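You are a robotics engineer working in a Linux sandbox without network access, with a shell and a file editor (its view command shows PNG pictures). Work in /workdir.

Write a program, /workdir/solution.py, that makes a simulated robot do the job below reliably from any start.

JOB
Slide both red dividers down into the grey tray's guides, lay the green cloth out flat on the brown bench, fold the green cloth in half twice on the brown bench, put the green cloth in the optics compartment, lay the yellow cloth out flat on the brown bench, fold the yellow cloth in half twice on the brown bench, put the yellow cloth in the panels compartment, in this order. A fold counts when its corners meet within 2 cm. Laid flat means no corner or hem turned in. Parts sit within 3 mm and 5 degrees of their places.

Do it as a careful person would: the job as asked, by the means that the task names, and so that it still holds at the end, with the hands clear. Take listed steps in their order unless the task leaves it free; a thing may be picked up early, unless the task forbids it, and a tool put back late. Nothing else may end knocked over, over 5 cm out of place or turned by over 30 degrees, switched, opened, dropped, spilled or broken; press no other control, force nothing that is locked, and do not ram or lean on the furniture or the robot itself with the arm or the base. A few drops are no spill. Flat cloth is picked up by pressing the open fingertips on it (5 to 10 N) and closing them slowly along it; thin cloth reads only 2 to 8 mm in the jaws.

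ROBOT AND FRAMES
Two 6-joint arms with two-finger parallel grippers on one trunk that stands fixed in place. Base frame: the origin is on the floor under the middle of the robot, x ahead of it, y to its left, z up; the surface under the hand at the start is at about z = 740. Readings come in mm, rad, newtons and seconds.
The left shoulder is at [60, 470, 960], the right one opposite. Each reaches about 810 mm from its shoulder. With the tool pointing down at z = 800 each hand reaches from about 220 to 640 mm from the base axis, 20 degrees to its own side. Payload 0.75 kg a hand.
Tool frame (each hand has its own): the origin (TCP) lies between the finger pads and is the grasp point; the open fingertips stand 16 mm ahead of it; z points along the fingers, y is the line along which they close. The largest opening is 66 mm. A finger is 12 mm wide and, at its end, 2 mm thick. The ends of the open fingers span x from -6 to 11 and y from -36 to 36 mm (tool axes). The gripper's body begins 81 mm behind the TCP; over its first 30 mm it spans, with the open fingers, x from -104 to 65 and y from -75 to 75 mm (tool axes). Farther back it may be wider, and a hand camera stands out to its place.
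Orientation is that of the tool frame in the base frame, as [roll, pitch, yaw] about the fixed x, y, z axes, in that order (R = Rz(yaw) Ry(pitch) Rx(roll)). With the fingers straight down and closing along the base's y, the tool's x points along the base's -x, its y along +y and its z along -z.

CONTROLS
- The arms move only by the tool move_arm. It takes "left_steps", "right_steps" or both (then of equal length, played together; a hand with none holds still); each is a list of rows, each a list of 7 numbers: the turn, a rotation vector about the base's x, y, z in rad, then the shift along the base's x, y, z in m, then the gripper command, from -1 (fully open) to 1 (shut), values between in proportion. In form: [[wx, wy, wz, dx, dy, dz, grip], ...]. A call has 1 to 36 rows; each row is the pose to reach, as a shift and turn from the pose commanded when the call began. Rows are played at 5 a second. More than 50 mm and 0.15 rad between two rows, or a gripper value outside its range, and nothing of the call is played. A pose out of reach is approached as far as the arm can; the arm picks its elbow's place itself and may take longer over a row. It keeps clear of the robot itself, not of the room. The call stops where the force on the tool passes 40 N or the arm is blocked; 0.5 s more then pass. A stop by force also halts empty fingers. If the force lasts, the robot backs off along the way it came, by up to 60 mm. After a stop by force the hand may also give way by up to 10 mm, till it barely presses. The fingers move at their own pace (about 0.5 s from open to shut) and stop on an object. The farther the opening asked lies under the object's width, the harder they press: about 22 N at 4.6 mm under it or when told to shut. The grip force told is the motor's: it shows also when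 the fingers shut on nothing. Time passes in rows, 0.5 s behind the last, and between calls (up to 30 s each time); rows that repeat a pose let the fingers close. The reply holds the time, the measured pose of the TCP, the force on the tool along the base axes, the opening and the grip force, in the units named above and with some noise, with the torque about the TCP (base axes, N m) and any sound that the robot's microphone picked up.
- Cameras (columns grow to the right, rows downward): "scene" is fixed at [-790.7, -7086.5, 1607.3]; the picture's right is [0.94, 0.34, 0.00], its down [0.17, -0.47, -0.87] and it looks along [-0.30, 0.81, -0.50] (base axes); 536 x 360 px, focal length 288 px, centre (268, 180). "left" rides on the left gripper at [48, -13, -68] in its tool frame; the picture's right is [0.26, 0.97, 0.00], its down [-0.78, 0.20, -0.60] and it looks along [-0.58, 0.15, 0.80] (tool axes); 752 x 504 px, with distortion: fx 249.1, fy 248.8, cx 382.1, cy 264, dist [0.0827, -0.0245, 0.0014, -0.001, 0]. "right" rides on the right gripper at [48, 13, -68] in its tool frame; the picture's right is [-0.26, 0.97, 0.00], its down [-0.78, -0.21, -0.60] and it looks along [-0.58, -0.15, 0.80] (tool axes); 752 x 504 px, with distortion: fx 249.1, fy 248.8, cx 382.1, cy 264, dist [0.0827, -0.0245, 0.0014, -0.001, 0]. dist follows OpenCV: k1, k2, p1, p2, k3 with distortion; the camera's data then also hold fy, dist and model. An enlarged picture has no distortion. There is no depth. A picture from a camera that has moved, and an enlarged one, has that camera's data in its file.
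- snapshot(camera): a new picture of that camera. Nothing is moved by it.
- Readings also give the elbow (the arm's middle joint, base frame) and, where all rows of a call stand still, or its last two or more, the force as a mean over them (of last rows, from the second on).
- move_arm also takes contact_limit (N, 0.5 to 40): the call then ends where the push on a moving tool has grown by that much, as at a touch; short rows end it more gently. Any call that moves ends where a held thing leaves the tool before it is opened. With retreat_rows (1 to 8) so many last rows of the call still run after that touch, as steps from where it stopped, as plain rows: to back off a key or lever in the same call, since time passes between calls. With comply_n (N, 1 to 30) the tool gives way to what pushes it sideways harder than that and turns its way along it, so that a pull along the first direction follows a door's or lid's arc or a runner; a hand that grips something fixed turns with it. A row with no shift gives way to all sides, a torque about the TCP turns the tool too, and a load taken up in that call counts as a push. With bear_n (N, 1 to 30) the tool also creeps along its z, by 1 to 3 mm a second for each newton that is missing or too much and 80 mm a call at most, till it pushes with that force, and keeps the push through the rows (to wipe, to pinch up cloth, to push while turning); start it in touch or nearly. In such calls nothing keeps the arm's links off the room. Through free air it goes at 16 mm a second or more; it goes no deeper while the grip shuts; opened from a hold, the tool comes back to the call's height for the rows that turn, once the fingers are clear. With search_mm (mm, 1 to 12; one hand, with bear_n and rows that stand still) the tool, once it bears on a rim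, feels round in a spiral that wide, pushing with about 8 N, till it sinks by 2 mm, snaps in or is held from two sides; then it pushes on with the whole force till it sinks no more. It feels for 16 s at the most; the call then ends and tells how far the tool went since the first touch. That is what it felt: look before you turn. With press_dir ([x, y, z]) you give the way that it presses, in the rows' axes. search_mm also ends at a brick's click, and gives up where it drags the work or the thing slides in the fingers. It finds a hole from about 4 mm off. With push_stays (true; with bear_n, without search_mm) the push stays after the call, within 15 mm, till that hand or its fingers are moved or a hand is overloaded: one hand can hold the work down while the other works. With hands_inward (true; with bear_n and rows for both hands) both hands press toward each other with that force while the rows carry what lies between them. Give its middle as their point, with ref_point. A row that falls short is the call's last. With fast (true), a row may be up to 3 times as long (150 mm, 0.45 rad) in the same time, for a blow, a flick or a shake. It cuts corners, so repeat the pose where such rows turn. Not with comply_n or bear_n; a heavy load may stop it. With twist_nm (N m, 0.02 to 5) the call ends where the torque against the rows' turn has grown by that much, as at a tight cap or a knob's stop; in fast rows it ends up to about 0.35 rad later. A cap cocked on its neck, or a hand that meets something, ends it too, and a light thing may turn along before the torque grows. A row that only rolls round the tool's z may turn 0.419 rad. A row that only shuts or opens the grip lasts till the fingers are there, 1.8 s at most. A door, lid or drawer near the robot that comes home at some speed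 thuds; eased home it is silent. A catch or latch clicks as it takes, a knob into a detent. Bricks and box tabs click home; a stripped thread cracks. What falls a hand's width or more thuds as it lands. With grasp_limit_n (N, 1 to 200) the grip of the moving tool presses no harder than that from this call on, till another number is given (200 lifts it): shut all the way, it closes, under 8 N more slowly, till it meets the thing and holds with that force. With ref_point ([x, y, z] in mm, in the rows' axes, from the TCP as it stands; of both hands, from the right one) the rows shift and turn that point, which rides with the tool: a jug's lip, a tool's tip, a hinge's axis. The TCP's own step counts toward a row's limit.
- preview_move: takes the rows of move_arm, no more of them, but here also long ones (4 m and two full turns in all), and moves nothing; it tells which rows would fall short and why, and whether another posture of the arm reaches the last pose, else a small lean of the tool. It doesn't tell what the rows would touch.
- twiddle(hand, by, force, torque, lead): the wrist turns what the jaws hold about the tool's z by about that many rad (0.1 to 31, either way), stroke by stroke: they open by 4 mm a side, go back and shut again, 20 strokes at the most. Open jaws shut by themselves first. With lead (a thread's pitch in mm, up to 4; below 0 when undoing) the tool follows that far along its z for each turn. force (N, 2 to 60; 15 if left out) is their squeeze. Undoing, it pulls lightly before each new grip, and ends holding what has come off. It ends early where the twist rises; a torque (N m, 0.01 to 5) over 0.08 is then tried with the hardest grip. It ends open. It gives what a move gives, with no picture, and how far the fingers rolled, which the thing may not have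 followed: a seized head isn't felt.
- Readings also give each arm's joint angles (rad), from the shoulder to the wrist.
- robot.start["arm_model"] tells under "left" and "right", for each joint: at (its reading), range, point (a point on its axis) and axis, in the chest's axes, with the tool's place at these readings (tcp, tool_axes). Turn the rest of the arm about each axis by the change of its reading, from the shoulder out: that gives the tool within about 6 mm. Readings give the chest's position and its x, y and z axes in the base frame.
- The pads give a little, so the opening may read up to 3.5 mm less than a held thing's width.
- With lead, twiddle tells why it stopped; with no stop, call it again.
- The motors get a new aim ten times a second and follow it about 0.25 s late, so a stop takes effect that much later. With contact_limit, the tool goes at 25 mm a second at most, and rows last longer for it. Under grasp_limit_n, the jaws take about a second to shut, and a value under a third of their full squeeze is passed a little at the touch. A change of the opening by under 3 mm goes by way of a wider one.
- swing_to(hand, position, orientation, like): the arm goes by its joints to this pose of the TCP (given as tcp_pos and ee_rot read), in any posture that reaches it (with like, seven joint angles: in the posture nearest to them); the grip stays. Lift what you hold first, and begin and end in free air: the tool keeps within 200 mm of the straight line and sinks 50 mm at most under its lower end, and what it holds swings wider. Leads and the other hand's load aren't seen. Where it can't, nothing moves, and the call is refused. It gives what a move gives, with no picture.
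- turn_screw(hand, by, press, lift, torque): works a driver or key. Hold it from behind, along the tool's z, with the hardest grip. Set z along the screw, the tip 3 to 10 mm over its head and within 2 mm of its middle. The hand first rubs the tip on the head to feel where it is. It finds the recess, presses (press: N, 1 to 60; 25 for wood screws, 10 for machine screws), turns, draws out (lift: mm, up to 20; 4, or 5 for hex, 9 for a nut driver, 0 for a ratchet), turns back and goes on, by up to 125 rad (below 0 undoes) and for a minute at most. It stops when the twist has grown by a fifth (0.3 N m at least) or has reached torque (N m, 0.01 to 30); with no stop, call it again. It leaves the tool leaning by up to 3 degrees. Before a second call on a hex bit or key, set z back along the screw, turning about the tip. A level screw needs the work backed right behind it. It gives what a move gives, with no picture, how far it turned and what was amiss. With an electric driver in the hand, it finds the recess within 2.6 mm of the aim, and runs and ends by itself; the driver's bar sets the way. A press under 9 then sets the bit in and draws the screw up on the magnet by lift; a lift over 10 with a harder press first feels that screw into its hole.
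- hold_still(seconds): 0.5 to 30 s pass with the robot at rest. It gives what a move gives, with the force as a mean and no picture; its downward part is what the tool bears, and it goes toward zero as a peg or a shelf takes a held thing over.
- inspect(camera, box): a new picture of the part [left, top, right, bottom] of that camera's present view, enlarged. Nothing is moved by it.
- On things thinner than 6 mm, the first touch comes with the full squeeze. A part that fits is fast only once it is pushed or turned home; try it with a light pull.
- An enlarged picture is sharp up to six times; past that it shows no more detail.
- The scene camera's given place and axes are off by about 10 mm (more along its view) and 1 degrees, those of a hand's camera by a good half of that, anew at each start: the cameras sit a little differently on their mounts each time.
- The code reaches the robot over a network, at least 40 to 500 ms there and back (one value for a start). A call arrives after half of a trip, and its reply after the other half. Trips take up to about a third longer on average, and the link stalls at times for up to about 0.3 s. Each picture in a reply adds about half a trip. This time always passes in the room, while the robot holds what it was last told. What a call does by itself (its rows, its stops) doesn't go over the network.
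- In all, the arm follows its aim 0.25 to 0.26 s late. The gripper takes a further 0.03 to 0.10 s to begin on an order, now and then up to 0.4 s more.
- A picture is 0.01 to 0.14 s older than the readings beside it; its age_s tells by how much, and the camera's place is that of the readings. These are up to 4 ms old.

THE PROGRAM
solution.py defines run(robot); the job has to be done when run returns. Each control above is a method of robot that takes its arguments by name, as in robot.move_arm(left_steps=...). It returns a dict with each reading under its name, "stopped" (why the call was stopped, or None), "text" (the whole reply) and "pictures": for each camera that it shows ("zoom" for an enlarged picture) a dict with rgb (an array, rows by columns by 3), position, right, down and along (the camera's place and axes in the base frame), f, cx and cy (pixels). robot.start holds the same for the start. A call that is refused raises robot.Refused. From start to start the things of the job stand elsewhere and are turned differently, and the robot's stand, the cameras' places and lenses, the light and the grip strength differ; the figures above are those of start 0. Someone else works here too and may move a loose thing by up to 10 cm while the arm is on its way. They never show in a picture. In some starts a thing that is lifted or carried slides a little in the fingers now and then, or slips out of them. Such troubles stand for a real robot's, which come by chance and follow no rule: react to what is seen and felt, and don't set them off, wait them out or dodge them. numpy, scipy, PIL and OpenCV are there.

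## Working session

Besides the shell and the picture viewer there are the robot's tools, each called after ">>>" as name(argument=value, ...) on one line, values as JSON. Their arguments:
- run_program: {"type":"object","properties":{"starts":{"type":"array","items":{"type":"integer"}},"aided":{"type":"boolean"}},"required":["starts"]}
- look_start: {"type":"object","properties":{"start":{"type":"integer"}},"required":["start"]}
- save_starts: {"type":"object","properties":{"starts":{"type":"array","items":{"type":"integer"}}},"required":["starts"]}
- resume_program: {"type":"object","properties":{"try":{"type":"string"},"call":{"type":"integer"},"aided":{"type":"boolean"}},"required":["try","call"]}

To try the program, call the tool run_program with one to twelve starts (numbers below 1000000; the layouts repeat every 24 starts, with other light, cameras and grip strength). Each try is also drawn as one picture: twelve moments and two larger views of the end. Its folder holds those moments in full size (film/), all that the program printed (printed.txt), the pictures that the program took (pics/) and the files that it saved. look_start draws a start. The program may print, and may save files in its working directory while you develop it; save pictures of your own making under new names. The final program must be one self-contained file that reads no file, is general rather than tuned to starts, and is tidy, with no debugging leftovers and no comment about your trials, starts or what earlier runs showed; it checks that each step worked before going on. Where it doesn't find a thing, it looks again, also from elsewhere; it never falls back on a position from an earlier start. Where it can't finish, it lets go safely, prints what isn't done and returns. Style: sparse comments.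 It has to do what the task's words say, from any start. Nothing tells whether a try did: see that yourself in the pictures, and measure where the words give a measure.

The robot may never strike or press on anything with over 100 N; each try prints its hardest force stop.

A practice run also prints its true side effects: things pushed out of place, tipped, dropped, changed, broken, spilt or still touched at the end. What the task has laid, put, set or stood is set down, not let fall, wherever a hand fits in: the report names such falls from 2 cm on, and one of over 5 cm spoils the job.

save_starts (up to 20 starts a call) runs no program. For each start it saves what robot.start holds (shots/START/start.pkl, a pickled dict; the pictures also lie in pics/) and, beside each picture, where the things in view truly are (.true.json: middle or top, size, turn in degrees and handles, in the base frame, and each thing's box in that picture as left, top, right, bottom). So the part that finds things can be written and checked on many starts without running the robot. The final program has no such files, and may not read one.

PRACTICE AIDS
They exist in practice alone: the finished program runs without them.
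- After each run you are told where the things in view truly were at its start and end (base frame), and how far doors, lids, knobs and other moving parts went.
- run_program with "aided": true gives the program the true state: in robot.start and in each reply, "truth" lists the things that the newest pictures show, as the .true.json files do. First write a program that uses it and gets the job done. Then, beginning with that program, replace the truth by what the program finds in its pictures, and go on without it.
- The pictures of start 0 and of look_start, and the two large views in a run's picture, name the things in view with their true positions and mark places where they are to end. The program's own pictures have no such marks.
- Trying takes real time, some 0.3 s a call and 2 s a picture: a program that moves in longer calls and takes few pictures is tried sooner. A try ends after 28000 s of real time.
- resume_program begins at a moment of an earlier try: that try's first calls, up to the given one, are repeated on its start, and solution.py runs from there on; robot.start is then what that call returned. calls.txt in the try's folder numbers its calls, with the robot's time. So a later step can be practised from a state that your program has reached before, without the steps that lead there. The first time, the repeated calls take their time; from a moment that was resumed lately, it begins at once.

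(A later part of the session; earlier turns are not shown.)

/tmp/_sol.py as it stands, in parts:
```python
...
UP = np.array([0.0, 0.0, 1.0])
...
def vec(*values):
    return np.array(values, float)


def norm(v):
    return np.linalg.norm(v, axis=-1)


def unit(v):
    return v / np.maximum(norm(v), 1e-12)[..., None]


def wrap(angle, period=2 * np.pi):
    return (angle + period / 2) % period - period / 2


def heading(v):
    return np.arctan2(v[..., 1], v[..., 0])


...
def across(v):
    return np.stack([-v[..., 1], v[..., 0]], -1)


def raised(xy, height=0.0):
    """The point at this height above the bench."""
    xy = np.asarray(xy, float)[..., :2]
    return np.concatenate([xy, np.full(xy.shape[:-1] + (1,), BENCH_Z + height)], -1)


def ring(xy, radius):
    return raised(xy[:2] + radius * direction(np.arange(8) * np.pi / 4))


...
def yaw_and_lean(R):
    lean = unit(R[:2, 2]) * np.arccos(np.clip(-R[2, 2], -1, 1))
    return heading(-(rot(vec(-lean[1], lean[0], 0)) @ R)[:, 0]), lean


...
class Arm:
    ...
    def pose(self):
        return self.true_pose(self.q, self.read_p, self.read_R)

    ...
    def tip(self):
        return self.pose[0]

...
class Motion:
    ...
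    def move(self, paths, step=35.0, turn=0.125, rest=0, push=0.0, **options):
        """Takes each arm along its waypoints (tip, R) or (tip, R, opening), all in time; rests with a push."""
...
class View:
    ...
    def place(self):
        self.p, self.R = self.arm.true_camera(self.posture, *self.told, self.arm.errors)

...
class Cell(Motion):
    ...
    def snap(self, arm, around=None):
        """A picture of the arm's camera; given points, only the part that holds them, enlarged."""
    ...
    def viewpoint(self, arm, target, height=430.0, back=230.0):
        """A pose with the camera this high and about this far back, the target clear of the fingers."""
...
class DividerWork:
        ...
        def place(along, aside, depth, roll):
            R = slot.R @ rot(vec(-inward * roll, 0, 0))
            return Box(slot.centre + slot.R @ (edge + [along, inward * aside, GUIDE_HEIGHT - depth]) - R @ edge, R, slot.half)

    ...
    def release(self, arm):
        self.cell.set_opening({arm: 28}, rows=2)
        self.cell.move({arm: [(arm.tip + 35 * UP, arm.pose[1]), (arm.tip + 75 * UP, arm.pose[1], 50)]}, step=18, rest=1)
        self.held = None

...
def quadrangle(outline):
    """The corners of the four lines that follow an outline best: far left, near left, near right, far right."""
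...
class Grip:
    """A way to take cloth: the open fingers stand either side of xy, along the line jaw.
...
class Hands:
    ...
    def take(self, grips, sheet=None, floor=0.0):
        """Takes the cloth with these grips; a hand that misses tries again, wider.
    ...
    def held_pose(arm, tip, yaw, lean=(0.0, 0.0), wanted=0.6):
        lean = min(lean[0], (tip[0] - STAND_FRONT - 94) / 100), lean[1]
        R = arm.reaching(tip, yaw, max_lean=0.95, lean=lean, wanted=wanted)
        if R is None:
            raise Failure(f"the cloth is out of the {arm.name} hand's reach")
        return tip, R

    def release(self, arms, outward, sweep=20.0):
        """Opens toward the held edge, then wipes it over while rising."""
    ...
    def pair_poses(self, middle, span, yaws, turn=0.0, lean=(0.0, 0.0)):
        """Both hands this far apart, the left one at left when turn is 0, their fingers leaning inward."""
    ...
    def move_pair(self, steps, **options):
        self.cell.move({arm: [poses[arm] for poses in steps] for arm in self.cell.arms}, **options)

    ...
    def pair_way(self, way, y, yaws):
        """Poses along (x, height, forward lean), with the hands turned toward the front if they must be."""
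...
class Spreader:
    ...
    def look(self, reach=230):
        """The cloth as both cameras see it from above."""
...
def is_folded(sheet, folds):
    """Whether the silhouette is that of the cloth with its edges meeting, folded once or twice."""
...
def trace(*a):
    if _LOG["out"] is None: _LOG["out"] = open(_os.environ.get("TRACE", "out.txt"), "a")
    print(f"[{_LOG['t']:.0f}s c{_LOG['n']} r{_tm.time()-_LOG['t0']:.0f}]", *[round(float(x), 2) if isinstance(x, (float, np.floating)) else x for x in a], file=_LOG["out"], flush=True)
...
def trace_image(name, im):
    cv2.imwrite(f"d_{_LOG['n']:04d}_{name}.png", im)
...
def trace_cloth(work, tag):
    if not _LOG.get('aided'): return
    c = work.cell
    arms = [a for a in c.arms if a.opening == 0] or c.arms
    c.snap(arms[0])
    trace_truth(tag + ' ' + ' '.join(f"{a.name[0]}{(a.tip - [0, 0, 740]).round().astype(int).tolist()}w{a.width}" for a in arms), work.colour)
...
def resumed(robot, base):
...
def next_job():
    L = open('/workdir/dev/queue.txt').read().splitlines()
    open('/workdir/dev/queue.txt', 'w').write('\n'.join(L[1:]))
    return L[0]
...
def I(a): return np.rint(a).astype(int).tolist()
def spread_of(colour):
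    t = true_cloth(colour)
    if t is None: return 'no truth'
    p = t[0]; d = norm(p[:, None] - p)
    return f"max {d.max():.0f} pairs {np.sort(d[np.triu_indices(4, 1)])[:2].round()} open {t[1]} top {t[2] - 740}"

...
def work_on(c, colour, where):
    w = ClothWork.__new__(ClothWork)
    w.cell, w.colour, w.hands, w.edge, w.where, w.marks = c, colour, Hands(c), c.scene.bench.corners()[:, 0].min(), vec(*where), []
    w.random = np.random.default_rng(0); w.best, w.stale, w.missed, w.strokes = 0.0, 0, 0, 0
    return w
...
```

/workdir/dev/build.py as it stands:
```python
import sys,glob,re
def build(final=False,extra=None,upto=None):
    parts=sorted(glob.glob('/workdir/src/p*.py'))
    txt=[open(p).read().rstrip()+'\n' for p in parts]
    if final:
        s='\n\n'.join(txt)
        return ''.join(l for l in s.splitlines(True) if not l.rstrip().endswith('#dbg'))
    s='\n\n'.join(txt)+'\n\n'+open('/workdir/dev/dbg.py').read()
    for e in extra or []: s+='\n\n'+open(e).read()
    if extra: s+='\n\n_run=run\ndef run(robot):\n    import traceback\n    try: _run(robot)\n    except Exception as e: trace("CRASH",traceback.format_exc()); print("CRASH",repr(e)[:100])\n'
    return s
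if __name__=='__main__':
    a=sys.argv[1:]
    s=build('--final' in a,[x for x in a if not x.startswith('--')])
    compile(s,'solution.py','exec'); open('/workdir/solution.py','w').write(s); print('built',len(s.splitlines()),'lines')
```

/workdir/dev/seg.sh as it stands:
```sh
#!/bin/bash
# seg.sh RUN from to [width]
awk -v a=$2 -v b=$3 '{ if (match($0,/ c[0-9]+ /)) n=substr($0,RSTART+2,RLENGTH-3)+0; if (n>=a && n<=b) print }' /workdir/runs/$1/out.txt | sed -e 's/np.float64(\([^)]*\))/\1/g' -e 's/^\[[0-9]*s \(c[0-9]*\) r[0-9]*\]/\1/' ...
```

```bash
cd /workdir; dev/seg.sh 064_start3 166 239; echo; dev/seg.sh 064_start3 321 398; echo;  dev/seg.sh 064_start3 510 531; echo; dev/seg.sh 064_start3 630 675
```

```text
c166 look green area 1.009 sure 1.00 sides [264. 265. 261. 258.] gaps [1.  5.3 7.7 4. ] [[548,118],[284,130],[290,-135],[551,-140]]
c166    truth [[549,-142,1],[289,-129,13],[286,127,8],[547,120,1]] 0.99 13.0
c166 RES flat max 376 pairs [256. 261.] open 0.99 top 13.0
c168 motion [0.97 2.57] -0.51 0.5 79
c169 motion [-0.52 -0.28] 0.6 0.54 75
c174 closed [([-0.5,3.9,3.8],2.2),([1.7,-4.0,3.0],1.4)]
c175 took [('l',2.2,-89,0.6),('r',1.4,85,0.3)]
c176 took l[519,107,19]w2.2 r[517,-124,13]w1.4 [[517,-138,24],[298,-121,13],[301,133,8],[518,114,15]] 0.87 27.0
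c178 motion [1.49 4.55] 5.12 0.62 55
c179 motion [ 5.68 10.9 ] -4.0 0.82 79
c182 turned l[302,122,10]w2.2 r[313,-112,11]w1.4 [[308,-125,23],[304,-119,10],[267,127,9],[302,129,10]] 0.51 23.0
c185 released l[268,121,69]w20.3 r[284,-111,72]w20.0 [[301,-128,7],[303,-123,3],[266,128,7],[281,132,13]] 0.51 16.0
c185 FAIL the hands would meet < first_fold turn_over smooth_here smooth move
c191 look green area 0.513 sure 1.00 sides [134. 260. 129. 268.] gaps [3.3 2.6 0.6 4.9] [[398,152],[265,132],[307,-124],[435,-113]]
c191    truth [[301,-128,7],[303,-123,3],[266,128,7],[281,132,13]] 0.51 16.0
c191 folded? 1 [ 3. -2. -2.  6.] [3. 3. 1. 5.] 4.68
c191 RES F1 max 261 pairs [ 7. 17.] open 0.51 top 16.0
c193 motion [ 0.02 -0.57] 0.22 0.43 59
c198 closed [([5.5,-1.5,3.0],6.1)]
c199 took [('r',1.8,8,0.12)]
c200 took r[363,-89,20]w1.8 [[308,-122,11],[319,-118,1],[266,129,7],[282,133,13]] 0.48 28.0
c202 drawn [  17.79 -118.67] r[378,-208,42]w1.8 [[315,-233,42],[344,-219,9],[270,17,8],[284,21,12]] 0.48 52.0
c203 motion [   3.48 -109.98] 0.76 0.53 223
c205 motion [   3.15 -109.83] 0.87 0.5 205
c208 turned r[335,29,13]w2.0 [[263,32,15],[321,-17,22],[267,26,8],[276,32,9]] 0.26 29.0
c211 released l[278,139,241]w66.1 r[332,59,75]w20.0 [[261,31,2],[325,-24,15],[265,26,1],[275,32,6]] 0.27 25.0
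c218 look green area 0.262 sure 1.00 sides [134. 135. 135. 128.] gaps [6.7 1.6 4.5 1.1] [[398,52],[266,27],[292,-106],[423,-74]]
c218    truth [[264,26,2],[328,-30,12],[269,21,1],[278,27,6]] 0.27 23.0
c218 folded? 2 [ 3.  4.  4. -3.] [7. 2. 4. 1.] 1.9
c218 RES F2 max 86 pairs [ 7. 12.] open 0.27 top 23.0
c222 tray [ 471.91 -313.11  757.  ] -0.23 [134  48  41  24  42  25 135  47] 1.0 0.13 [([476.0,-310.0,757.0],-90.0)]
c224 motion [ 2.04 -2.45] -1.64 0.61 61
c229 closed [([5.6,-1.1,9.0],2.5)]
c230 took [('r',2.3,11,0.07)]
c231 took r[350,-71,14]w2.3 [[262,32,1],[324,-26,10],[266,27,1],[275,34,5]] 0.24 30.0
c233 hanging r[359,-184,142]w2.3 [[291,-191,12],[300,-162,24],[284,-201,20],[299,-191,13]] 0.08 150.0
c235 laid r[360,-363,17]w2.3 [[291,-245,7],[298,-250,15],[288,-252,7],[299,-245,8]] 0.24 25.0
c239 look green area 0.273 sure 1.00 sides [140. 133. 134. 136.] gaps [0.6 4.7 0.6 1.8] [[426,-242],[286,-243],[291,-377],[425,-378]]
c239    truth [[291,-245,7],[298,-250,15],[288,-251,7],[299,-244,8]] 0.26 24.0
c239 RES stow max 13 pairs [7. 8.] open 0.26 top 24.0 [-3,3]
c239 folded? 2 [9. 2. 3. 5.] [1. 5. 1. 2.] 3.76

c321 look yellow area 1.013 sure 1.00 sides [267. 260. 262. 262.] gaps [1.7 4.2 4.2 3.6] [[548,132],[281,131],[291,-128],[553,-130]]
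c321    truth [[292,-130,1],[546,-129,12],[544,133,2],[281,129,3]] 0.99 12.0
c321 RES flat max 370 pairs [254. 259.] open 0.99 top 12.0
c323 motion [-0.48  1.36] 0.62 0.57 82
c324 motion [-1.34 -0.4 ] -0.16 0.57 68
c329 closed [([0.5,0.9,3.1],1.6),([1.5,-0.3,4.0],1.4)]
c330 took [('l',1.6,-89,0.45),('r',1.4,83,0.45)]
c331 took l[517,118,20]w1.6 r[519,-115,15]w1.4 [[313,-148,1],[519,-114,33],[516,120,18],[283,112,3]] 0.89 33.0
c333 motion [  0.52 -13.7 ] 3.34 0.81 89
c334 motion [ 18.8  -15.34] 2.9 2.57 64
c337 turned l[296,106,10]w1.6 r[324,-128,10]w1.3 [[309,-147,1],[314,-123,25],[296,107,7],[283,112,3]] 0.48 25.0
c340 released l[266,104,71]w20.2 r[294,-129,72]w19.6 [[309,-148,1],[300,-145,5],[283,110,3],[283,110,2]] 0.51 18.0
c340 FAIL the hands would meet < first_fold turn_over smooth_here smooth move
c346 look yellow area 0.507 sure 1.00 sides [136. 260. 127. 266.] gaps [3.2 6.  2.6 4.4] [[417,122],[281,112],[305,-146],[431,-144]]
c346    truth [[309,-148,1],[300,-145,5],[283,110,3],[283,110,2]] 0.51 18.0
c346 folded? 1 [ 5. -2. -4.  4.] [3. 6. 3. 4.] 1.61
c346 RES F1 max 259 pairs [ 1. 10.] open 0.51 top 18.0
c348 motion [ 0.36 -1.41] -0.43 0.82 67
c351 closed [([2.9,-2.4,2.1],4.9)]
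c352 took [('r',2.0,4,0.12)]
c353 took r[364,-114,20]w2.0 [[318,-141,3],[316,-116,37],[283,112,3],[282,112,2]] 0.46 37.0
c355 drawn [  6.49 -89.77] r[368,-204,43]w2.0 [[311,-219,28],[299,-214,26],[297,37,3],[296,37,2]] 0.47 49.0
c356 motion [ 11.99 -73.19] -1.69 0.5 216
c358 motion [ 12.45 -73.21] -1.57 0.55 202
c360 turned r[362,39,12]w2.0 [[311,40,21],[293,46,6],[298,47,6],[296,47,2]] 0.26 32.0
c363 released l[284,143,240]w66.1 r[359,68,74]w20.2 [[306,43,14],[292,45,5],[298,46,5],[296,47,1]] 0.26 25.0
c370 look yellow area 0.256 sure 1.00 sides [131. 131. 131. 131.] gaps [2.  3.6 5.  1.9] [[427,53],[296,47],[304,-84],[435,-77]]
c370    truth [[306,39,14],[292,42,5],[298,44,5],[296,45,2]] 0.27 20.0
c370 folded? 2 [ 0.  0.  0. -0.] [2. 4. 5. 2.] 2.08
c370 RES F2 max 17 pairs [4. 6.] open 0.27 top 20.0
c374 tray [ 471.98 -313.12  757.  ] -0.26 [136  48  40  25  41  25 139  47] 0.99 0.14 [([476.0,-310.0,757.0],-90.0)]
c376 motion [ 0.6  -0.55] 0.14 0.45 64
c381 closed [([2.2,-1.7,4.3],0.0)]
c382 took [('r',0.0,3,0.07)]
c384 motion [0.29 1.  ] 0.38 0.46 64
c388 closed [([5.3,-5.4,1.6],1.8)]
c389 took [('r',1.6,3,0.06)]
c390 took r[364,-50,18]w1.6 [[300,39,11],[290,60,5],[296,62,5],[293,62,1]] 0.25 33.0
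c392 hanging r[585,-185,146]w1.6 [[554,-228,41],[495,-109,2],[503,-112,1],[567,-209,4]] 0.17 154.0
c394 laid r[581,-362,13]w1.6 [[519,-256,5],[598,-177,16],[592,-171,1],[580,-225,14]] 0.3 61.0
c398 look yellow area 0.312 sure 0.94 sides [125. 175. 135. 191.] gaps [ 8.  10.9 45.8 22.5] [[681,-200],[557,-180],[479,-337],[608,-377]]
c398    truth [[519,-257,5],[598,-177,16],[592,-171,1],[580,-225,14]] 0.3 61.0
c398 RES stow max 113 pairs [17. 51.] open 0.3 top 61.0 [3,45]

c510 look yellow area 0.492 sure 1.00 sides [126. 258. 131. 263.] gaps [6.3 5.  4.6 3.3] [[426,133],[300,141],[276,-117],[406,-130]]
c510    truth [[277,-116,1],[293,-109,9],[296,134,16],[300,134,6]] 0.49 17.0
c510 folded? 1 [-5. -4. -0.  1.] [6. 5. 5. 3.] 3.57
c510 RES F1 max 251 pairs [11. 19.] open 0.49 top 17.0
c512 motion [ 0.46 -1.03] 0.04 0.5 56
c515 closed [([1.0,-1.4,1.7],1.8)]
c516 took [('r',1.4,-4,0.12)]
c517 took r[342,-94,21]w1.4 [[277,-116,1],[295,-96,23],[297,135,17],[300,135,6]] 0.47 32.0
c519 drawn [  -9.29 -109.61] r[330,-204,44]w1.4 [[237,-186,1],[285,-198,40],[275,39,12],[299,57,8]] 0.49 55.0
c520 motion [ -5.8  -83.82] -7.35 1.97 239
c522 motion [ -5.25 -83.42] -8.74 1.16 207
c525 turned r[356,45,12]w1.4 [[219,-27,0],[314,56,10],[273,41,10],[299,59,8]] 0.31 33.0
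c528 released l[281,143,241]w65.7 r[362,72,70]w19.8 [[225,-2,1],[313,72,1],[276,47,7],[299,64,1]] 0.32 32.0
c531 look yellow area 0.314 sure 0.95 sides [218. 170. 149. 138.] gaps [32.3 82.1  2.1  2.3] [[410,76],[192,77],[258,-81],[405,-62]]
c531    truth [[225,-2,1],[313,72,1],[276,47,7],[299,64,1]] 0.32 32.0
c531 RES undone 2 max 115 pairs [16. 29.] open 0.32 top 32.0

c630 look yellow area 0.502 sure 1.00 sides [128. 260. 131. 267.] gaps [3.4 3.6 1.1 5.5] [[411,134],[283,128],[293,-131],[424,-132]]
c630    truth [[278,123,1],[288,-134,1],[302,-137,10],[288,120,3]] 0.5 15.0
c630 folded? 1 [-3. -2.  0.  5.] [3. 4. 1. 5.] 2.64
c630 RES F1 max 261 pairs [11. 17.] open 0.5 top 15.0
c632 motion [-0.01 -0.75] -0.02 0.31 66
c635 closed [([1.7,0.3,3.2],4.1)]
c636 took [('r',2.0,2,0.12)]
c637 took r[354,-102,19]w2.0 [[278,123,1],[296,-127,3],[303,-124,21],[288,121,3]] 0.47 37.0
c639 drawn [  4.3  -99.91] r[357,-201,44]w2.0 [[292,35,1],[296,-219,26],[301,-213,43],[301,32,3]] 0.49 57.0
c640 motion [ 13.16 -88.56] -2.29 0.73 219
c642 motion [ 13.45 -89.66] -2.01 0.82 194
c644 turned r[360,36,16]w2.0 [[290,44,1],[297,47,12],[306,57,8],[299,42,2]] 0.25 36.0
c647 released l[277,146,242]w65.7 r[360,67,80]w19.8 [[290,44,1],[295,45,12],[306,56,2],[299,42,2]] 0.26 32.0
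c654 look yellow area 0.256 sure 1.00 sides [131. 129. 142. 127.] gaps [ 1.4 10.6  2.4  7.8] [[425,47],[294,54],[298,-75],[440,-79]]
c654    truth [[293,42,1],[296,42,12],[308,54,2],[301,40,2]] 0.26 32.0
c654 folded? 2 [ 0. -2. 11. -4.] [ 1. 11.  2.  8.] 1.78
c654 RES F2 max 20 pairs [ 8. 11.] open 0.26 top 32.0
c658 tray [ 472.41 -313.05  757.  ] -0.17 [133  47  40  25  41  25 141  47] 1.0 0.7 [([476.0,-310.0,757.0],-90.0)]
c660 motion [-0.31 -3.24] 0.68 0.45 63
c665 closed [([0.5,-4.8,1.6],1.6)]
c666 took [('r',1.6,4,0.07)]
c667 took r[365,-56,18]w1.6 [[288,47,1],[293,30,10],[307,60,2],[297,46,2]] 0.24 47.0
c669 hanging r[586,-184,148]w1.6 [[569,-203,3],[563,-169,51],[622,-132,12],[599,-152,1]] 0.14 177.0
c671 laid r[583,-360,15]w1.6 [[550,-229,5],[519,-284,15],[573,-224,46],[561,-224,38]] 0.25 46.0
c675 look yellow area 0.269 sure 0.97 sides [111. 167. 130. 156.] gaps [11.3  7.  32.   5.6] [[672,-227],[562,-208],[498,-363],[628,-377]]
c675    truth [[550,-232,5],[517,-288,14],[577,-224,42],[565,-224,36]] 0.26 42.0
c675 RES stow max 92 pairs [13. 35.] open 0.26 top 42.0 [7,19]
c675 folded? 2 [-20.  36.  -1.  25.] [11.  7. 32.  6.] 10.79
c675 FAIL the yellow cloth doesn't stay folded < run
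```

```bash
cd /workdir; head -5 runs/064_start12/calls.txt; grep -n -E " 35[5-8](\.[0-9]*)? ?s" runs/064_start12/calls.txt | head; wc -l runs/064_start12/calls.txt; cat dev/x31.py
```

```text
1 1.8 s move_arm
2 1.9 s snapshot
3 2.1 s snapshot
4 5.2 s move_arm
5 5.3 s snapshot
193:193 356.6 s move_arm
194:194 356.6 s inspect
195:195 356.8 s inspect
503 runs/064_start12/calls.txt
def run(robot):
    c=Cell(robot); n=[0]
    def prev(goals):
        steps={}
        for arm,(tip,R) in goals.items():
            ways=arm.between(arm.pose,(tip,R),np.arange(1,9)/8)
            steps[arm.name+'_steps']=[[*map(float,np.r_[rotvec(Q@arm.read_R.T),(p-Q@TIP-arm.read_p)/1000]),1.0] for p,Q in ways]
        r=robot.preview_move(**steps); t=r['text']
        if n[0]<2 or 'meet' in t and n[0]<400 and not _LOG.get('shown'): trace({k:v for k,v in r.items() if k!='pictures'}); _LOG['shown']='meet' in t
        n[0]+=1
        return 'B' if 'body' in t else 'A' if 'other arm' in t else 'x' if 'short' in t and 'row' in t and 'no row' not in t.lower() else '.'
    arm=c.right; tip=vec(400,-100,800); b=arm.bearing(tip)
    for lean in (0,0.2,0.35,0.5,0.65):
        row=''
        for dy in (0,0.8,1.4,1.8,2.2,2.6,2.9,-0.8,-1.4,-1.8,-2.2,-2.6,-2.9):
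            R=tool_rotation(b+dy,-lean*direction(b)); q=arm.joints(tip-R@TIP,R)[0]; row+=prev({arm:(tip,R)})
        trace('wrist',lean,q.round(2),row)
    h=Hands(c)
    for span in (170,236,340):
      for yaws in ((-1.57,1.57),(0,0),(-2.3,2.3)):
        row=''
        for x,z,l in ((210,300,-.35),(190,300,-.35),(215,165,-.5),(195,165,-.5),(215,120,-.5),(280,85,-.5),(215,165,-.2)):
            try: p=h.pair_poses(raised((x,0),z),span,dict(zip(c.arms,yaws)),lean=(l,0)); row+=prev(p)+f'{yaw_and_lean(p[c.left][1])[1].round(2)} '
            except Failure as f: row+='F '
        trace('pair',span,yaws,row)
```

```bash
cd /workdir; grep -l -i -E "ridge|mid" dev/x*.py; grep -i -n -E "ridge" dev/x*.py | head -20; grep -l -i ridge runs/*/out.txt runs/*/printed.txt 2>/dev/null| head; ls runs | tr '\n' ' '
```

```text
dev/x20.py
dev/x4.py
dev/x7.py
002_start1 004_start0 005_start0 006_start0 006_start13 006_start3 006_start4 007_start0 007_start1 007_start11 007_start13 007_start2 007_start23 007_start3 007_start5 008_start0 008_start11 008_start13 008_start16 008_start2 008_start22 009_start0 009_start16 009_start2 010_start16 011_start0 011_start16 011_start2 012_start16 012_start2 013_start0 013_start1 013_start14 013_start16 014_start0 014_start16 015_start0 015_start14 015_start16 015_start7 016_start0 016_start1 016_start14 016_start2 016_start3 016_start4 017_start0 017_start2 017_start3 017_start4 017_start6 017_start9 018_start0 018_start1 018_start2 018_start3 018_start4 018_start5 019_start0 020_start0 021_start0 022_start0 023_start0 024_start0 025_start0 026_start0 027_start0 028_start0 029_start0 030_start0 031_start0 032_start0 033_start0 033_start1 033_start2 033_start3 033_start4 033_start5 034_start2 035_start0 035_start11 035_start2 035_start3 035_start4 035_start7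 036_start4 037_start4 038_start4 039_start4 040_start4 041_start4 042_start4 043_start4 044_start4 045_start4 046_start4 047_start4 048_start4 049_start4 050_start4 051_start4 052_start4 053_start4 054_start4 055_start4 056_start0 056_start1 056_start12 056_start2 056_start3 056_start9 057_start4 058_start4 059_start4 060_start4 061_start4 062_start4 063_start4 064_start0 064_start1 064_start12 064_start2 064_start3 064_start9 
```

```bash
cd /workdir; grep -n -i -E "mid" dev/x20.py dev/x4.py dev/x7.py | cut -c1-220; echo; cat dev/x7.py | head -70
```

```text
dev/x20.py:4:    R=tool_rotation(0.); mid=(fl+nl)/2
dev/x20.py:5:    for xy in (mid+25*outward,mid-40*outward,mid+25*outward,mid-40*outward):
dev/x20.py:10:    for arm,edge,out,depth,step in ((c.left,mid,outward,26,4.),(c.right,(fr+nr)/2,-outward,34,4.)):
dev/x4.py:33:    mid=at(360,265,max(span-20,190))
dev/x4.py:34:    c.move({a:[mid[a]] for a in c.arms},step=22)
dev/x7.py:13:    mid=np.mean([p[0][:2] for p in poses.values()],0)
dev/x7.py:17:            yaw,l=yaw_and_lean(R); out[a]=h.held_pose(a,raised(tip[:2]-mid+xy,height),yaw,l-way*lean)
dev/x7.py:21:    go([at(mid,H),at(start,H)],step=16,rest=2)

def I(a): return np.rint(a).astype(int).tolist()
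def tr(c,colour,order,arm=None):
    c.snap(arm or c.left); t=true_cloth(colour)
    if t is None: c.snap(c.right); t=true_cloth(colour)
    return t[0][order]-[0,0,740],t[1],t[2]-740
def halve(c,h,spots,way,half,start,P,tag,order):
    poses=h.plan_pinch(spots,3)[1]
    if len(spots)==2:
        poses={a:(raised(xy),tool_rotation(heading(w),P['lean0']*w)) for a,(xy,f) in spots.items() for w in [unit(spots[c.other(a)][0]-xy)]}
    h.hover(poses,P['opening'])
    h.pinch(poses,P['opening'],P['push'])
    t=tr(c,'green',order); trace(tag,'pinched',I(t[0]),t[2],[a.width for a in poses])
    mid=np.mean([p[0][:2] for p in poses.values()],0)
    def at(xy,height,lean=0):
        out={}
        for a,(tip,R) in poses.items():
            yaw,l=yaw_and_lean(R); out[a]=h.held_pose(a,raised(tip[:2]-mid+xy,height),yaw,l-way*lean)
        return out
    def go(steps,**o): c.move({a:[s[a] for s in steps] for a in poses},**o)
    H=half+P['clear']
    go([at(mid,H),at(start,H)],step=16,rest=2)
    t=tr(c,'green',order,c.right); trace(tag,'hanging',I(t[0]),t[2],[I(a.tip) for a in poses],[a.width for a in poses])
    L=P['lean']
    go([at(start+way*s,z,l) for s,z,l in [(18,half-18,0),(0.5*half+10,0.5*half,L/2),(half+5,25,L),(half+P['drag'],P['height'],L)]],step=P['speed'],rest=1)
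    t=tr(c,'green',order); trace(tag,'laid',I(t[0]),t[2],[I(a.tip) for a in poses],[a.width for a in poses])
    h.release(list(poses),P['ro'])
    return start+way*(half/2+P['drag'])
def run(robot):
    job=next_job(); P=dict(base='018_start0',inset=14,opening=50,push=7,height=10,lean=0.4,ro=26,clear=12,drag=20,speed=12,two=1,share=0.5,op2=56,lean0=0.25); P.update(eval('dict('+job+')'))
    c=resumed(robot,P['base']); h=Hands(c)
    sh=Sheet([c.snap(a) for a in c.arms],'green',vec(430,20)); q=quadrangle(sh.outline)
    t=true_cloth('green')[0]; m=q.mean(0); order=np.argsort(heading(t[:,:2]-m)%(2*np.pi)); t=t[order]
    trace('q',I(q),'true',I(t))
    way,along=unit(q[1]+q[2]-q[0]-q[3]),unit(q[3]+q[2]-q[0]-q[1])
    spots={c.left:((q[0]+q[1])/2+P['inset']*along,heading(along)),c.right:((q[2]+q[3])/2-P['inset']*along,heading(along))}
    g=ClothWork.__new__(ClothWork); g.cell,g.colour,g.hands=c,'green',h
    try: g.where=halve(c,h,spots,way,114,m-way*45,P,'F1',order)
    except Failure as f: c.snap(c.left); result(job,'MISS',f,[a.width for a in c.arms],c.stopped); return
    sh=g.look(190); q=quadrangle(sh.outline); t=true_cloth('green'); t3=t[0][order]
    r=['| F1',I(t3[[0,3]]-t3[1:3]),I(side_lengths(q)),t[1],t[2]-740]
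    if P['two']:
        way=unit(q[3]+q[2]-q[0]-q[1]); m=q.mean(0); near,far=(q[1]+q[2])/2,(q[0]+q[3])/2
        P['opening']=P['op2']
        try: g.where=halve(c,h,{c.left:(near+P['share']*(far-near),heading(far-near))},way,114,m-way*65,P,'F2',order)
        except Failure as f: c.snap(c.left); result(job,*r,'MISS2',f,[a.width for a in c.arms],c.stopped); return
        sh=g.look(150); q=quadrangle(sh.outline); t=true_cloth('green'); t3=t[0][order]
        r+=['| F2',I(t3-t3.mean(0)),I(side_lengths(q)),t[1],t[2]-740]
    result(job,*r)
```

```bash
cd /workdir; grep -E "F1|MISS" dev/results.txt | head -24 | cut -c1-260
```

```text
020_start0 inside=22,opening=28 MISS [0.0, 1.9] None
022_start0 inside=22,opening=28,bear=7 MISS [0.0, 1.9] None
023_start0 inside=15,opening=20,aside=10 MISS [0.0, 0.0] None
024_start0 inside=8,opening=24,aside=10,tilt=0.06 MISS [1.5, 0.0] None
025_start0 inside=9,aside=9,slant=0.785,opening=34,turn=-1.57,mirror=0.8 MISS [0.7, 1.5] None
026_start0 opening=50 MISS the way is out of the left arm's reach [1.9, 1.9] None
027_start0 opening=50 | F1 [[-4, -25, 13], [35, -24, 17]] [133, 264, 106, 273] 0.47 23.0 | F2 [[64, -41, 7], [-56, 113, -2], [-50, -30, -2], [41, -41, -3]] [124, 136, 128, 217] 0.29 52.0
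032_start0 aside=22 | F1 [[25, -6, -6], [17, 4, 3]] [145, 251, 135, 271] 0.52 17.0 FAIL the cloth is out of the right hand's reach
```

```bash
cd /workdir; ls runs/064_start0/pics | grep zoom.png | tr '\n' ' '; python - <<'E'
import cv2,numpy as np
a=cv2.imread('/workdir/runs/064_start0/pics/478_zoom.png'); print(a.shape)
E
ls runs/064_start1/pics | grep zoom.png | tr '\n' ' '
```

```text
078_zoom.png 081_zoom.png 084_zoom.png 085_zoom.png 102_zoom.png 103_zoom.png 106_zoom.png 107_zoom.png 123_zoom.png 124_zoom.png 147_zoom.png 148_zoom.png 169_zoom.png 170_zoom.png 191_zoom.png 192_zoom.png 201_zoom.png 202_zoom.png 223_zoom.png 224_zoom.png 253_zoom.png 254_zoom.png 284_zoom.png 285_zoom.png 300_zoom.png 301_zoom.png 321_zoom.png 322_zoom.png 340_zoom.png 341_zoom.png 356_zoom.png 357_zoom.png 379_zoom.png 380_zoom.png 388_zoom.png 389_zoom.png 407_zoom.png 408_zoom.png 423_zoom.png 424_zoom.png 442_zoom.png 443_zoom.png 457_zoom.png 458_zoom.png 477_zoom.png 478_zoom.png (503, 752, 3)
088_zoom.png 091_zoom.png 094_zoom.png 095_zoom.png 112_zoom.png 113_zoom.png 115_zoom.png 116_zoom.png 132_zoom.png 133_zoom.png 161_zoom.png 162_zoom.png 182_zoom.png 183_zoom.png 212_zoom.png 213_zoom.png 241_zoom.png 242_zoom.png 250_zoom.png 251_zoom.png 277_zoom.png 278_zoom.png 297_zoom.png 299_zoom.png 307_zoom.png 308_zoom.png 322_zoom.png 323_zoom.png 343_zoom.png 344_zoom.png 366_zoom.png 367_zoom.png 383_zoom.png 384_zoom.png 407_zoom.png 408_zoom.png 427_zoom.png 428_zoom.png 447_zoom.png 448_zoom.png 470_zoom.png 471_zoom.png 480_zoom.png 481_zoom.png 505_zoom.png 506_zoom.png 524_zoom.png 525_zoom.png 
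```

```bash
cd /workdir; python - <<'E'
import cv2,numpy as np
def crop(f,pad=20):
    a=cv2.imread(f); b=a.astype(int); m=(b[...,1]-b[...,2]>25)
    ys,xs=np.nonzero(m); a=a[max(ys.min()-pad,0):ys.max()+pad,max(xs.min()-pad,0):xs.max()+pad]
    g=a[...,1].astype(np.float32); g=cv2.GaussianBlur(g,(0,0),0.8); hp=g-cv2.GaussianBlur(g,(0,0),12)
    o=np.clip(128+hp*12,0,255).astype(np.uint8)
    return np.hstack([cv2.resize(a,(700,520),interpolation=cv2.INTER_CUBIC),cv2.cvtColor(cv2.resize(o,(700,520),interpolation=cv2.INTER_CUBIC),cv2.COLOR_GRAY2BGR)])
cv2.imwrite('/tmp/a.png',np.vstack([crop('runs/064_start0/pics/478_zoom.png'),crop('runs/064_start1/pics/183_zoom.png')]))
E
```

```text
(no output)
```

View /tmp/a.png

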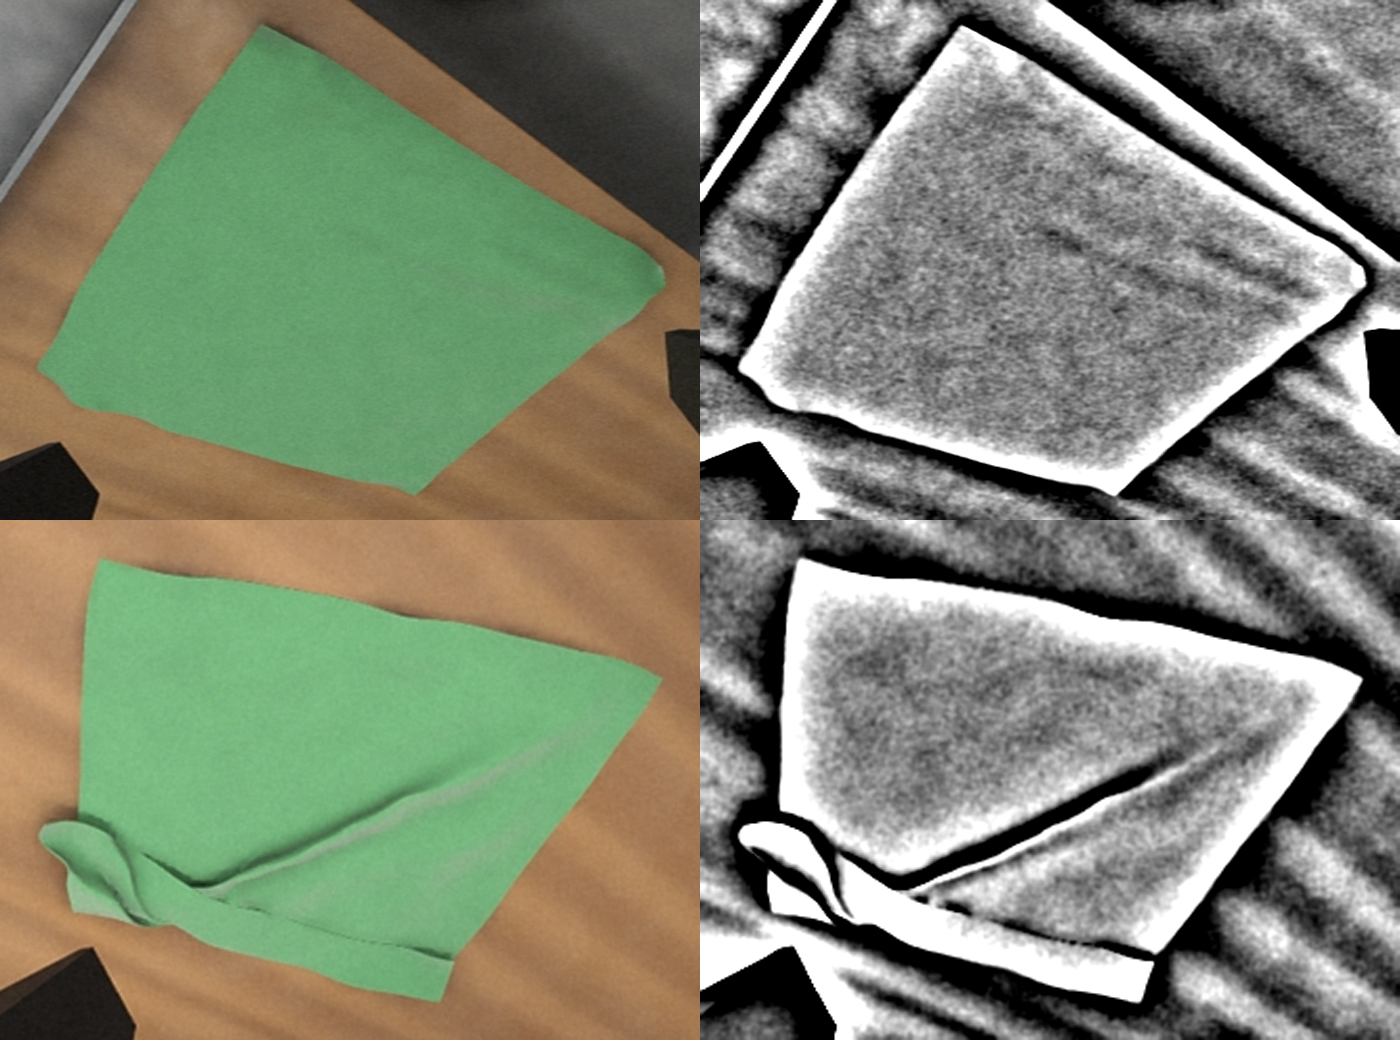

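```bash
cd /workdir; cat > dev/x33.py <<'E'
def ridge_fold(w, sheet, P):
    cell, hands = w.cell, w.hands
    fl, nl, nr, fr = quadrangle(sheet.outline)
    ends = {cell.left: (fl + nl) / 2, cell.right: (fr + nr) / 2}
    along = unit(ends[cell.left] - ends[cell.right])
    grips = {a: Grip(e - a.side * P['inset'] * along, across(along), P['op'], 3.5, facing=-a.side * along) for a, e in ends.items()}
    trace('grips', [I(g.xy) for g in grips.values()])
    hands.take(grips, sheet)
    trace_cloth(w, 'took')
    yaws = {a: -a.side * np.pi / 2 for a in cell.arms}
    y = w.place[1]; x0 = w.place[0] - 131
    mid = (cell.left.tip + cell.right.tip) / 2
    span = norm(cell.left.tip - cell.right.tip); turn = wrap(heading(along) - np.pi / 2)
    hands.move_pair([hands.pair_poses(raised(mid, 60), span, {a: yaws[a] + turn for a in yaws}, turn), hands.pair_poses(raised(mid, 135), span, yaws)], step=16, rest=2)
    trace_cloth(w, 'hanging')
    e = w.edge
    if P['edge']:
        way = [(e - 20, 135, -0.4), (e - 15, 75, -0.5), (e + 40, 45, -0.5), (e + 100, 25, -0.35), (x0 + 90, 16, -0.3), (x0 + 112, 11, -0.3)]
    else:
        way = [(x0 - 30, 130, -0.3), (x0 - 5, 100, -0.3), (x0 + 50, 50, -0.3), (x0 + 95, 18, -0.3), (x0 + 115, 11, -0.3)]
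    hands.move_pair(hands.pair_way(way, y, yaws), step=16, rest=1)
    trace_cloth(w, 'laid')
    hands.release(cell.arms, vec(1, 0), 12)
    w.where = vec(x0 + 65, y)

def corner_fold(w, sheet, P):
    cell, hands = w.cell, w.hands; arm = cell.right
    fl, nl, nr, fr = quadrangle(sheet.outline)
    along = unit(fl - fr); out = -across(along)
    g = Grip((fl + fr) / 2 - P['inset2'] * out, along, P['op2'], 3.5, facing=out)
    trace('grip', I(g.xy))
    hands.take({arm: g})
    trace_cloth(w, 'took')
    yaw, lean = yaw_and_lean(arm.pose[1]); p = arm.tip[:2]; L = P['lean2']
    start = vec(p[0] - 20, w.place[1] + 70)
    cell.move({arm: [hands.held_pose(arm, raised(p - 20 * out, 70), yaw, (lean + L * out) / 2), hands.held_pose(arm, raised(p - 50 * out, 150), yaw, L * out),
                     hands.held_pose(arm, raised(p - 50 * out, 200), yaw, L * out), hands.held_pose(arm, raised(start, 200), 0, (L, 0))],
               cell.left: [cell.viewpoint(cell.left, raised(start, 100), height=220, back=300)]}, step=16, rest=3)
    trace_image('hang', cell.snap(cell.left, np.vstack([ring(start, 110), ring(start, 110) + 220 * UP])).rgb[..., ::-1])
    trace_cloth(w, 'hanging')
    way = vec(0, -1)
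    cell.move({arm: [hands.held_pose(arm, raised(start + way * s, z), 0, (L * k, 0)) for s, z, k in ((0, 180, 1), (25, 150, 1), (90, 80, 0.7), (165, 22, 0.3), (190, 13, 0))]}, step=14, rest=1)
    trace_cloth(w, 'laid')
    hands.release([arm], way, 10)
    w.where = start + way * 110

def run(robot):
    job = next_job(); P = dict(inset=14, op=44, edge=0, inset2=14, op2=44, lean2=0.6, where=(415, 0), colour='green', f1=1, f2=1); P.update(eval('dict(' + job + ')'))
    trace(job, _tm.strftime('%T'))
    c = resumed(robot, P['base']); w = work_on(c, P['colour'], P['where'])
    if P['f1']: ridge_fold(w, w.look(), P)
    sheet = w.look(190); trace('RES F1', is_folded(sheet, 1), spread_of(w.colour))
    if P['f2']:
        corner_fold(w, sheet, P)
        sheet = w.look(190); trace('RES F2', spread_of(w.colour))
    trace(_tm.strftime('%T'))
E
python dev/build.py dev/x33.py; printf "%s\n" "base='064_start12'" "base='064_start1',edge=1" "base='064_start3',op=30,lean2=0.2" > dev/queue.txt
```

```text
built 2423 lines
```

>>> resume_program(try="064_start12", call=195, aided=true)

```text
start 12: the program ran to its end; ended at 358 s after 3 calls; force stops 0; side effects: none; picture: runs/065_start12/film.png
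truly, at the start (base frame, mm): divider middle [387.0, 73.0, 762.0], turned -81.0 degrees; divider middle [535.0, -1.0, 762.0], turned -42.0 degrees; green cloth middle [315.0, 253.0, 753.0], its own corners [[338.0, 246.0, 741.0], [279.0, 180.0, 754.0], [306.0, 153.0, 745.0], [390.0, 354.0, 743.0]], 33% lying open; optics compartment top [365.0, -310.0, 744.0], turned -90.0 degrees; yellow cloth middle [563.0, 255.0, 760.0], its own corners [[509.0, 357.0, 741.0], [535.0, 262.0, 740.0], [546.0, 169.0, 741.0], [670.0, 231.0, 742.0]], 26% lying open; panels compartment top [589.0, -310.0, 744.0], turned -90.0 degrees; cloth tray middle [477.0, -310.0, 757.0], turned -90.0 degrees
truly, at the end (base frame, mm): divider middle [499.0, -309.0, 766.0], turned -90.0 degrees; divider middle [457.0, -310.0, 766.0], turned -90.0 degrees; green cloth middle [419.0, -25.0, 741.0], its own corners [[540.0, -168.0, 741.0], [280.0, -140.0, 754.0], [299.0, 118.0, 741.0], [560.0, 95.0, 741.0]], 100% lying open; brown bench top [585.0, 0.0, 740.0], turned -90.0 degrees; optics compartment top [365.0, -310.0, 744.0], turned -90.0 degrees; yellow cloth middle [673.0, 362.0, 753.0], its own corners [[601.0, 372.0, 742.0], [598.0, 330.0, 752.0], [687.0, 365.0, 741.0], [729.0, 279.0, 742.0]], 25% lying open; panels compartment top [589.0, -310.0, 744.0], turned -90.0 degrees; cloth tray middle [477.0, -310.0, 757.0], turned -90.0 degrees
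CRASH TypeError("unsupported operand type(s) for +: 'float' and 'NoneType'")
```

>>> resume_program(try="064_start1", call=213, aided=true)

```text
start 1: the program ran to its end; ended at 480 s after 37 calls; force stops 0; side effects: none; picture: runs/066_start1/film.png
truly, at the start (base frame, mm): divider middle [394.0, -157.0, 762.0], turned 166.0 degrees; divider middle [550.0, -75.0, 762.0], turned -170.0 degrees; green cloth middle [341.0, 162.0, 758.0], its own corners [[331.0, 151.0, 740.0], [301.0, 97.0, 749.0], [329.0, 117.0, 776.0], [384.0, 235.0, 741.0]], 27% lying open; brown bench top [585.0, -100.0, 740.0], turned -90.0 degrees; optics compartment top [365.0, -410.0, 744.0], turned -90.0 degrees; yellow cloth middle [532.0, 215.0, 762.0], its own corners [[502.0, 321.0, 741.0], [490.0, 219.0, 741.0], [473.0, 172.0, 741.0], [595.0, 140.0, 743.0]], 23% lying open; panels compartment top [589.0, -410.0, 744.0], turned -90.0 degrees
truly, at the end (base frame, mm): divider middle [498.0, -409.0, 766.0], turned 90.0 degrees; divider middle [456.0, -410.0, 766.0], turned 90.0 degrees; green cloth middle [344.0, -64.0, 745.0], its own corners [[329.0, 21.0, 741.0], [320.0, -19.0, 740.0], [303.0, 18.0, 748.0], [324.0, 23.0, 747.0]], 28% lying open; brown bench top [585.0, -100.0, 740.0], turned -90.0 degrees; yellow cloth middle [661.0, 345.0, 756.0], its own corners [[600.0, 316.0, 757.0], [620.0, 411.0, 742.0], [673.0, 307.0, 741.0], [642.0, 373.0, 740.0]], 18% lying open; panels compartment top [588.0, -410.0, 744.0], turned -90.0 degrees
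```

>>> resume_program(try="064_start3", call=166, aided=true)

```text
start 3: the program ran to its end; ended at 358 s after 40 calls; force stops 0; side effects: none; picture: runs/067_start3/film.png
truly, at the start (base frame, mm): divider middle [328.0, -45.0, 762.0], turned 97.0 degrees; divider middle [509.0, -60.0, 762.0], turned -122.0 degrees; green cloth middle [331.0, 352.0, 758.0], its own corners [[328.0, 333.0, 740.0], [302.0, 270.0, 762.0], [346.0, 247.0, 746.0], [390.0, 421.0, 741.0]], 29% lying open; brown bench top [585.0, 0.0, 740.0], turned -90.0 degrees; optics compartment top [365.0, -310.0, 744.0], turned -90.0 degrees; yellow cloth middle [601.0, 262.0, 758.0], its own corners [[512.0, 333.0, 741.0], [565.0, 268.0, 741.0], [595.0, 176.0, 741.0], [687.0, 203.0, 745.0]], 23% lying open; panels compartment top [589.0, -310.0, 744.0], turned -90.0 degrees; cloth tray middle [477.0, -310.0, 757.0], turned -90.0 degrees
truly, at the end (base frame, mm): divider middle [497.0, -310.0, 766.0], turned 90.0 degrees; divider middle [455.0, -310.0, 766.0], turned -90.0 degrees; green cloth middle [347.0, -83.0, 751.0], its own corners [[312.0, -80.0, 741.0], [340.0, -102.0, 741.0], [276.0, -4.0, 745.0], [275.0, -17.0, 743.0]], 24% lying open; brown bench top [585.0, 0.0, 740.0], turned -90.0 degrees; optics compartment top [364.0, -310.0, 744.0], turned -90.0 degrees; yellow cloth middle [675.0, 375.0, 754.0], its own corners [[615.0, 362.0, 757.0], [650.0, 387.0, 744.0], [655.0, 353.0, 741.0], [716.0, 284.0, 742.0]], 26% lying open; panels compartment top [588.0, -310.0, 744.0], turned -90.0 degrees; cloth tray middle [476.0, -310.0, 757.0], turned -90.0 degrees
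```

```bash
cd /workdir; for r in $(ls runs | tail -3); do echo == $r; dev/seg.sh $r 0 999; done
```

```text
== 065_start12
c0 base='064_start12' 03:37:51
c3 CRASH Traceback (most recent call last):
  File "solution.py",line 2422,in run
    try: _run(robot)
         ~~~~^^^^^^^
  File "solution.py",line 2411,in run
    if P['f1']: ridge_fold(w,w.look(),P)
                              ~~~~~~^^
  File "solution.py",line 1822,in look
    trace_sheet(self,sheet)  #dbg
    ~~~~~~~~~~~^^^^^^^^^^^^^
  File "solution.py",line 2289,in trace_sheet
    t = true_cloth(work.colour)
  File "solution.py",line 2271,in true_cloth
    return (np.array(t[0]['own_corners']) + _LOG.get('off',0),t[0]['lies_open'],t[0]['top_z']) if t else None
            ~~~~~~~~~~~~~~~~~~~~~~~~~~~~~~^~~~~~~~~~~~~~~~~~~~
TypeError: unsupported operand type(s) for +: 'float' and 'NoneType'

== 066_start1
c0 base='064_start1',edge=1 03:48:04
c3 look green area 0.982 sure 1.00 sides [256. 263. 260. 257.] gaps [3.4 6.6 7.5 3.1] [[541,128],[286,150],[273,-112],[533,-129]]
c3    truth [[530,-126,17],[279,-111,9],[290,146,7],[541,125,1]] 0.96 17.0
c3 grips [[413,125],[404,-107]]
c5 motion [-0.38  0.95] -0.36 0.42 61
c6 motion [-0.42 -1.32] 0.21 0.65 55
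c9 closed [([2.7,-2.3,3.7],3.2),([2.2,1.4,3.7],2.1)]
c10 took [('l',2.3,-92,0.3),('r',2.1,87,0.3)]
c11 took l[410,129,17]w2.3 r[403,-108,17]w2.1 [[512,-126,13],[294,-109,8],[318,150,5],[518,128,1]] 0.82 31.0
c13 hanging l[406,132,135]w2.3 r[407,-107,136]w2.1 [[417,-124,19],[402,-108,22],[406,150,47],[423,132,24]] 0.12 149.0
c15 laid l[392,118,16]w2.3 r[392,-120,14]w2.1 [[278,-139,1],[282,-124,10],[302,136,8],[282,121,15]] 0.48 26.0
c20 look green area 0.506 sure 1.00 sides [128. 274. 129. 263.] gaps [ 1.5 18.7  2.8  1.4] [[404,131],[276,138],[279,-136],[408,-132]]
c20    truth [[279,-138,1],[283,-123,10],[301,136,9],[281,121,15]] 0.52 15.0
c20 folded? 1 [-3. 12. -2.  1.] [ 1. 19.  3.  1.] 3.14
c20 RES F1 False max 275 pairs [18. 26.] open 0.52 top 15.0
c20 grip [392,-1]
c24 STOP stopped in row 7 (right hand): the held thing left the tool; the commanded pose is now the measured one
c25 closed [([-0.6,1.6,4.5],1.8)]
c26 took [('r',1.8,0,0.3)]
c27 took r[390,-4,14]w1.8 [[297,-137,1],[298,-122,9],[316,125,7],[295,114,15]] 0.46 31.0
c30 hanging r[369,68,202]w1.8 [[342,83,41],[334,52,53],[324,97,55],[338,88,47]] 0.11 212.0
c32 laid r[373,-120,13]w1.8 [[331,19,2],[322,-21,1],[304,14,6],[326,21,8]] 0.25 34.0
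c37 look green area 0.263 sure 1.00 sides [149. 146. 127. 121.] gaps [17.5 14.6  7.5  3.5] [[445,-42],[314,30],[260,-105],[380,-144]]
c37    truth [[331,19,1],[322,-21,0],[305,16,8],[326,21,7]] 0.28 24.0
c37 RES F2 max 43 pairs [ 8. 22.] open 0.28 top 24.0
c37 03:50:28
== 067_start3
c0 base='064_start3',op=30,lean2=0.2 03:58:13
c3 look green area 1.010 sure 1.00 sides [264. 265. 262. 258.] gaps [1.1 5.7 7.2 3.8] [[548,118],[284,130],[290,-134],[551,-140]]
c3    truth [[549,-142,1],[289,-129,13],[286,127,8],[547,120,1]] 0.99 13.0
c3 grips [[416,110],[420,-123]]
c5 motion [-0.24  2.16] 0.36 0.62 65
c6 motion [-0.29 -1.42] -0.08 0.33 52
c11 closed [([-0.1,-0.6,2.9],2.2),([-1.4,0.8,2.9],6.1)]
c12 took [('l',2.2,-88,0.3),('r',1.8,91,0.3)]
c13 took l[414,112,22]w2.2 r[419,-124,21]w1.8 [[529,-145,1],[317,-132,12],[302,121,7],[525,122,1]] 0.83 34.0
c15 hanging l[415,111,136]w2.2 r[419,-124,137]w1.8 [[438,-149,29],[418,-122,26],[393,120,17],[424,117,21]] 0.15 148.0
c17 laid l[397,117,17]w2.3 r[395,-118,13]w1.8 [[361,-137,0],[290,-126,10],[281,128,5],[293,114,1]] 0.46 26.0
c22 look green area 0.499 sure 1.00 sides [130. 256. 130. 265.] gaps [2.2 4.  7.4 7.5] [[411,128],[281,131],[282,-125],[411,-138]]
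c22    truth [[354,-136,1],[285,-123,9],[281,128,6],[292,114,1]] 0.48 17.0
c22 folded? 1 [-1. -6. -1.  3.] [2. 4. 7. 8.] 6.14
c22 RES F1 True max 274 pairs [18. 71.] open 0.48 top 17.0
c22 grip [397,-5]
c28 closed [([1.7,0.6,3.4],2.3)]
c29 took [('r',2.3,0,0.3)]
c30 took r[395,-8,13]w2.3 [[371,-125,1],[305,-124,9],[305,113,2],[310,102,1]] 0.4 32.0
c33 hanging r[374,70,207]w2.2 [[326,33,71],[314,23,79],[330,138,83],[320,113,82]] 0.16 222.0
c35 laid r[375,-119,8]w2.2 [[309,-85,1],[339,-105,1],[281,-3,19],[277,-24,12]] 0.22 50.0
c40 look green area 0.235 sure 1.00 sides [163. 109. 129. 124.] gaps [25.5  5.1  0.7 18.9] [[432,-38],[272,-4],[271,-113],[392,-156]]
c40    truth [[309,-84,1],[337,-106,1],[273,-8,5],[272,-21,3]] 0.24 42.0
c40 RES F2 max 117 pairs [13. 36.] open 0.24 top 42.0
c40 04:00:39
```

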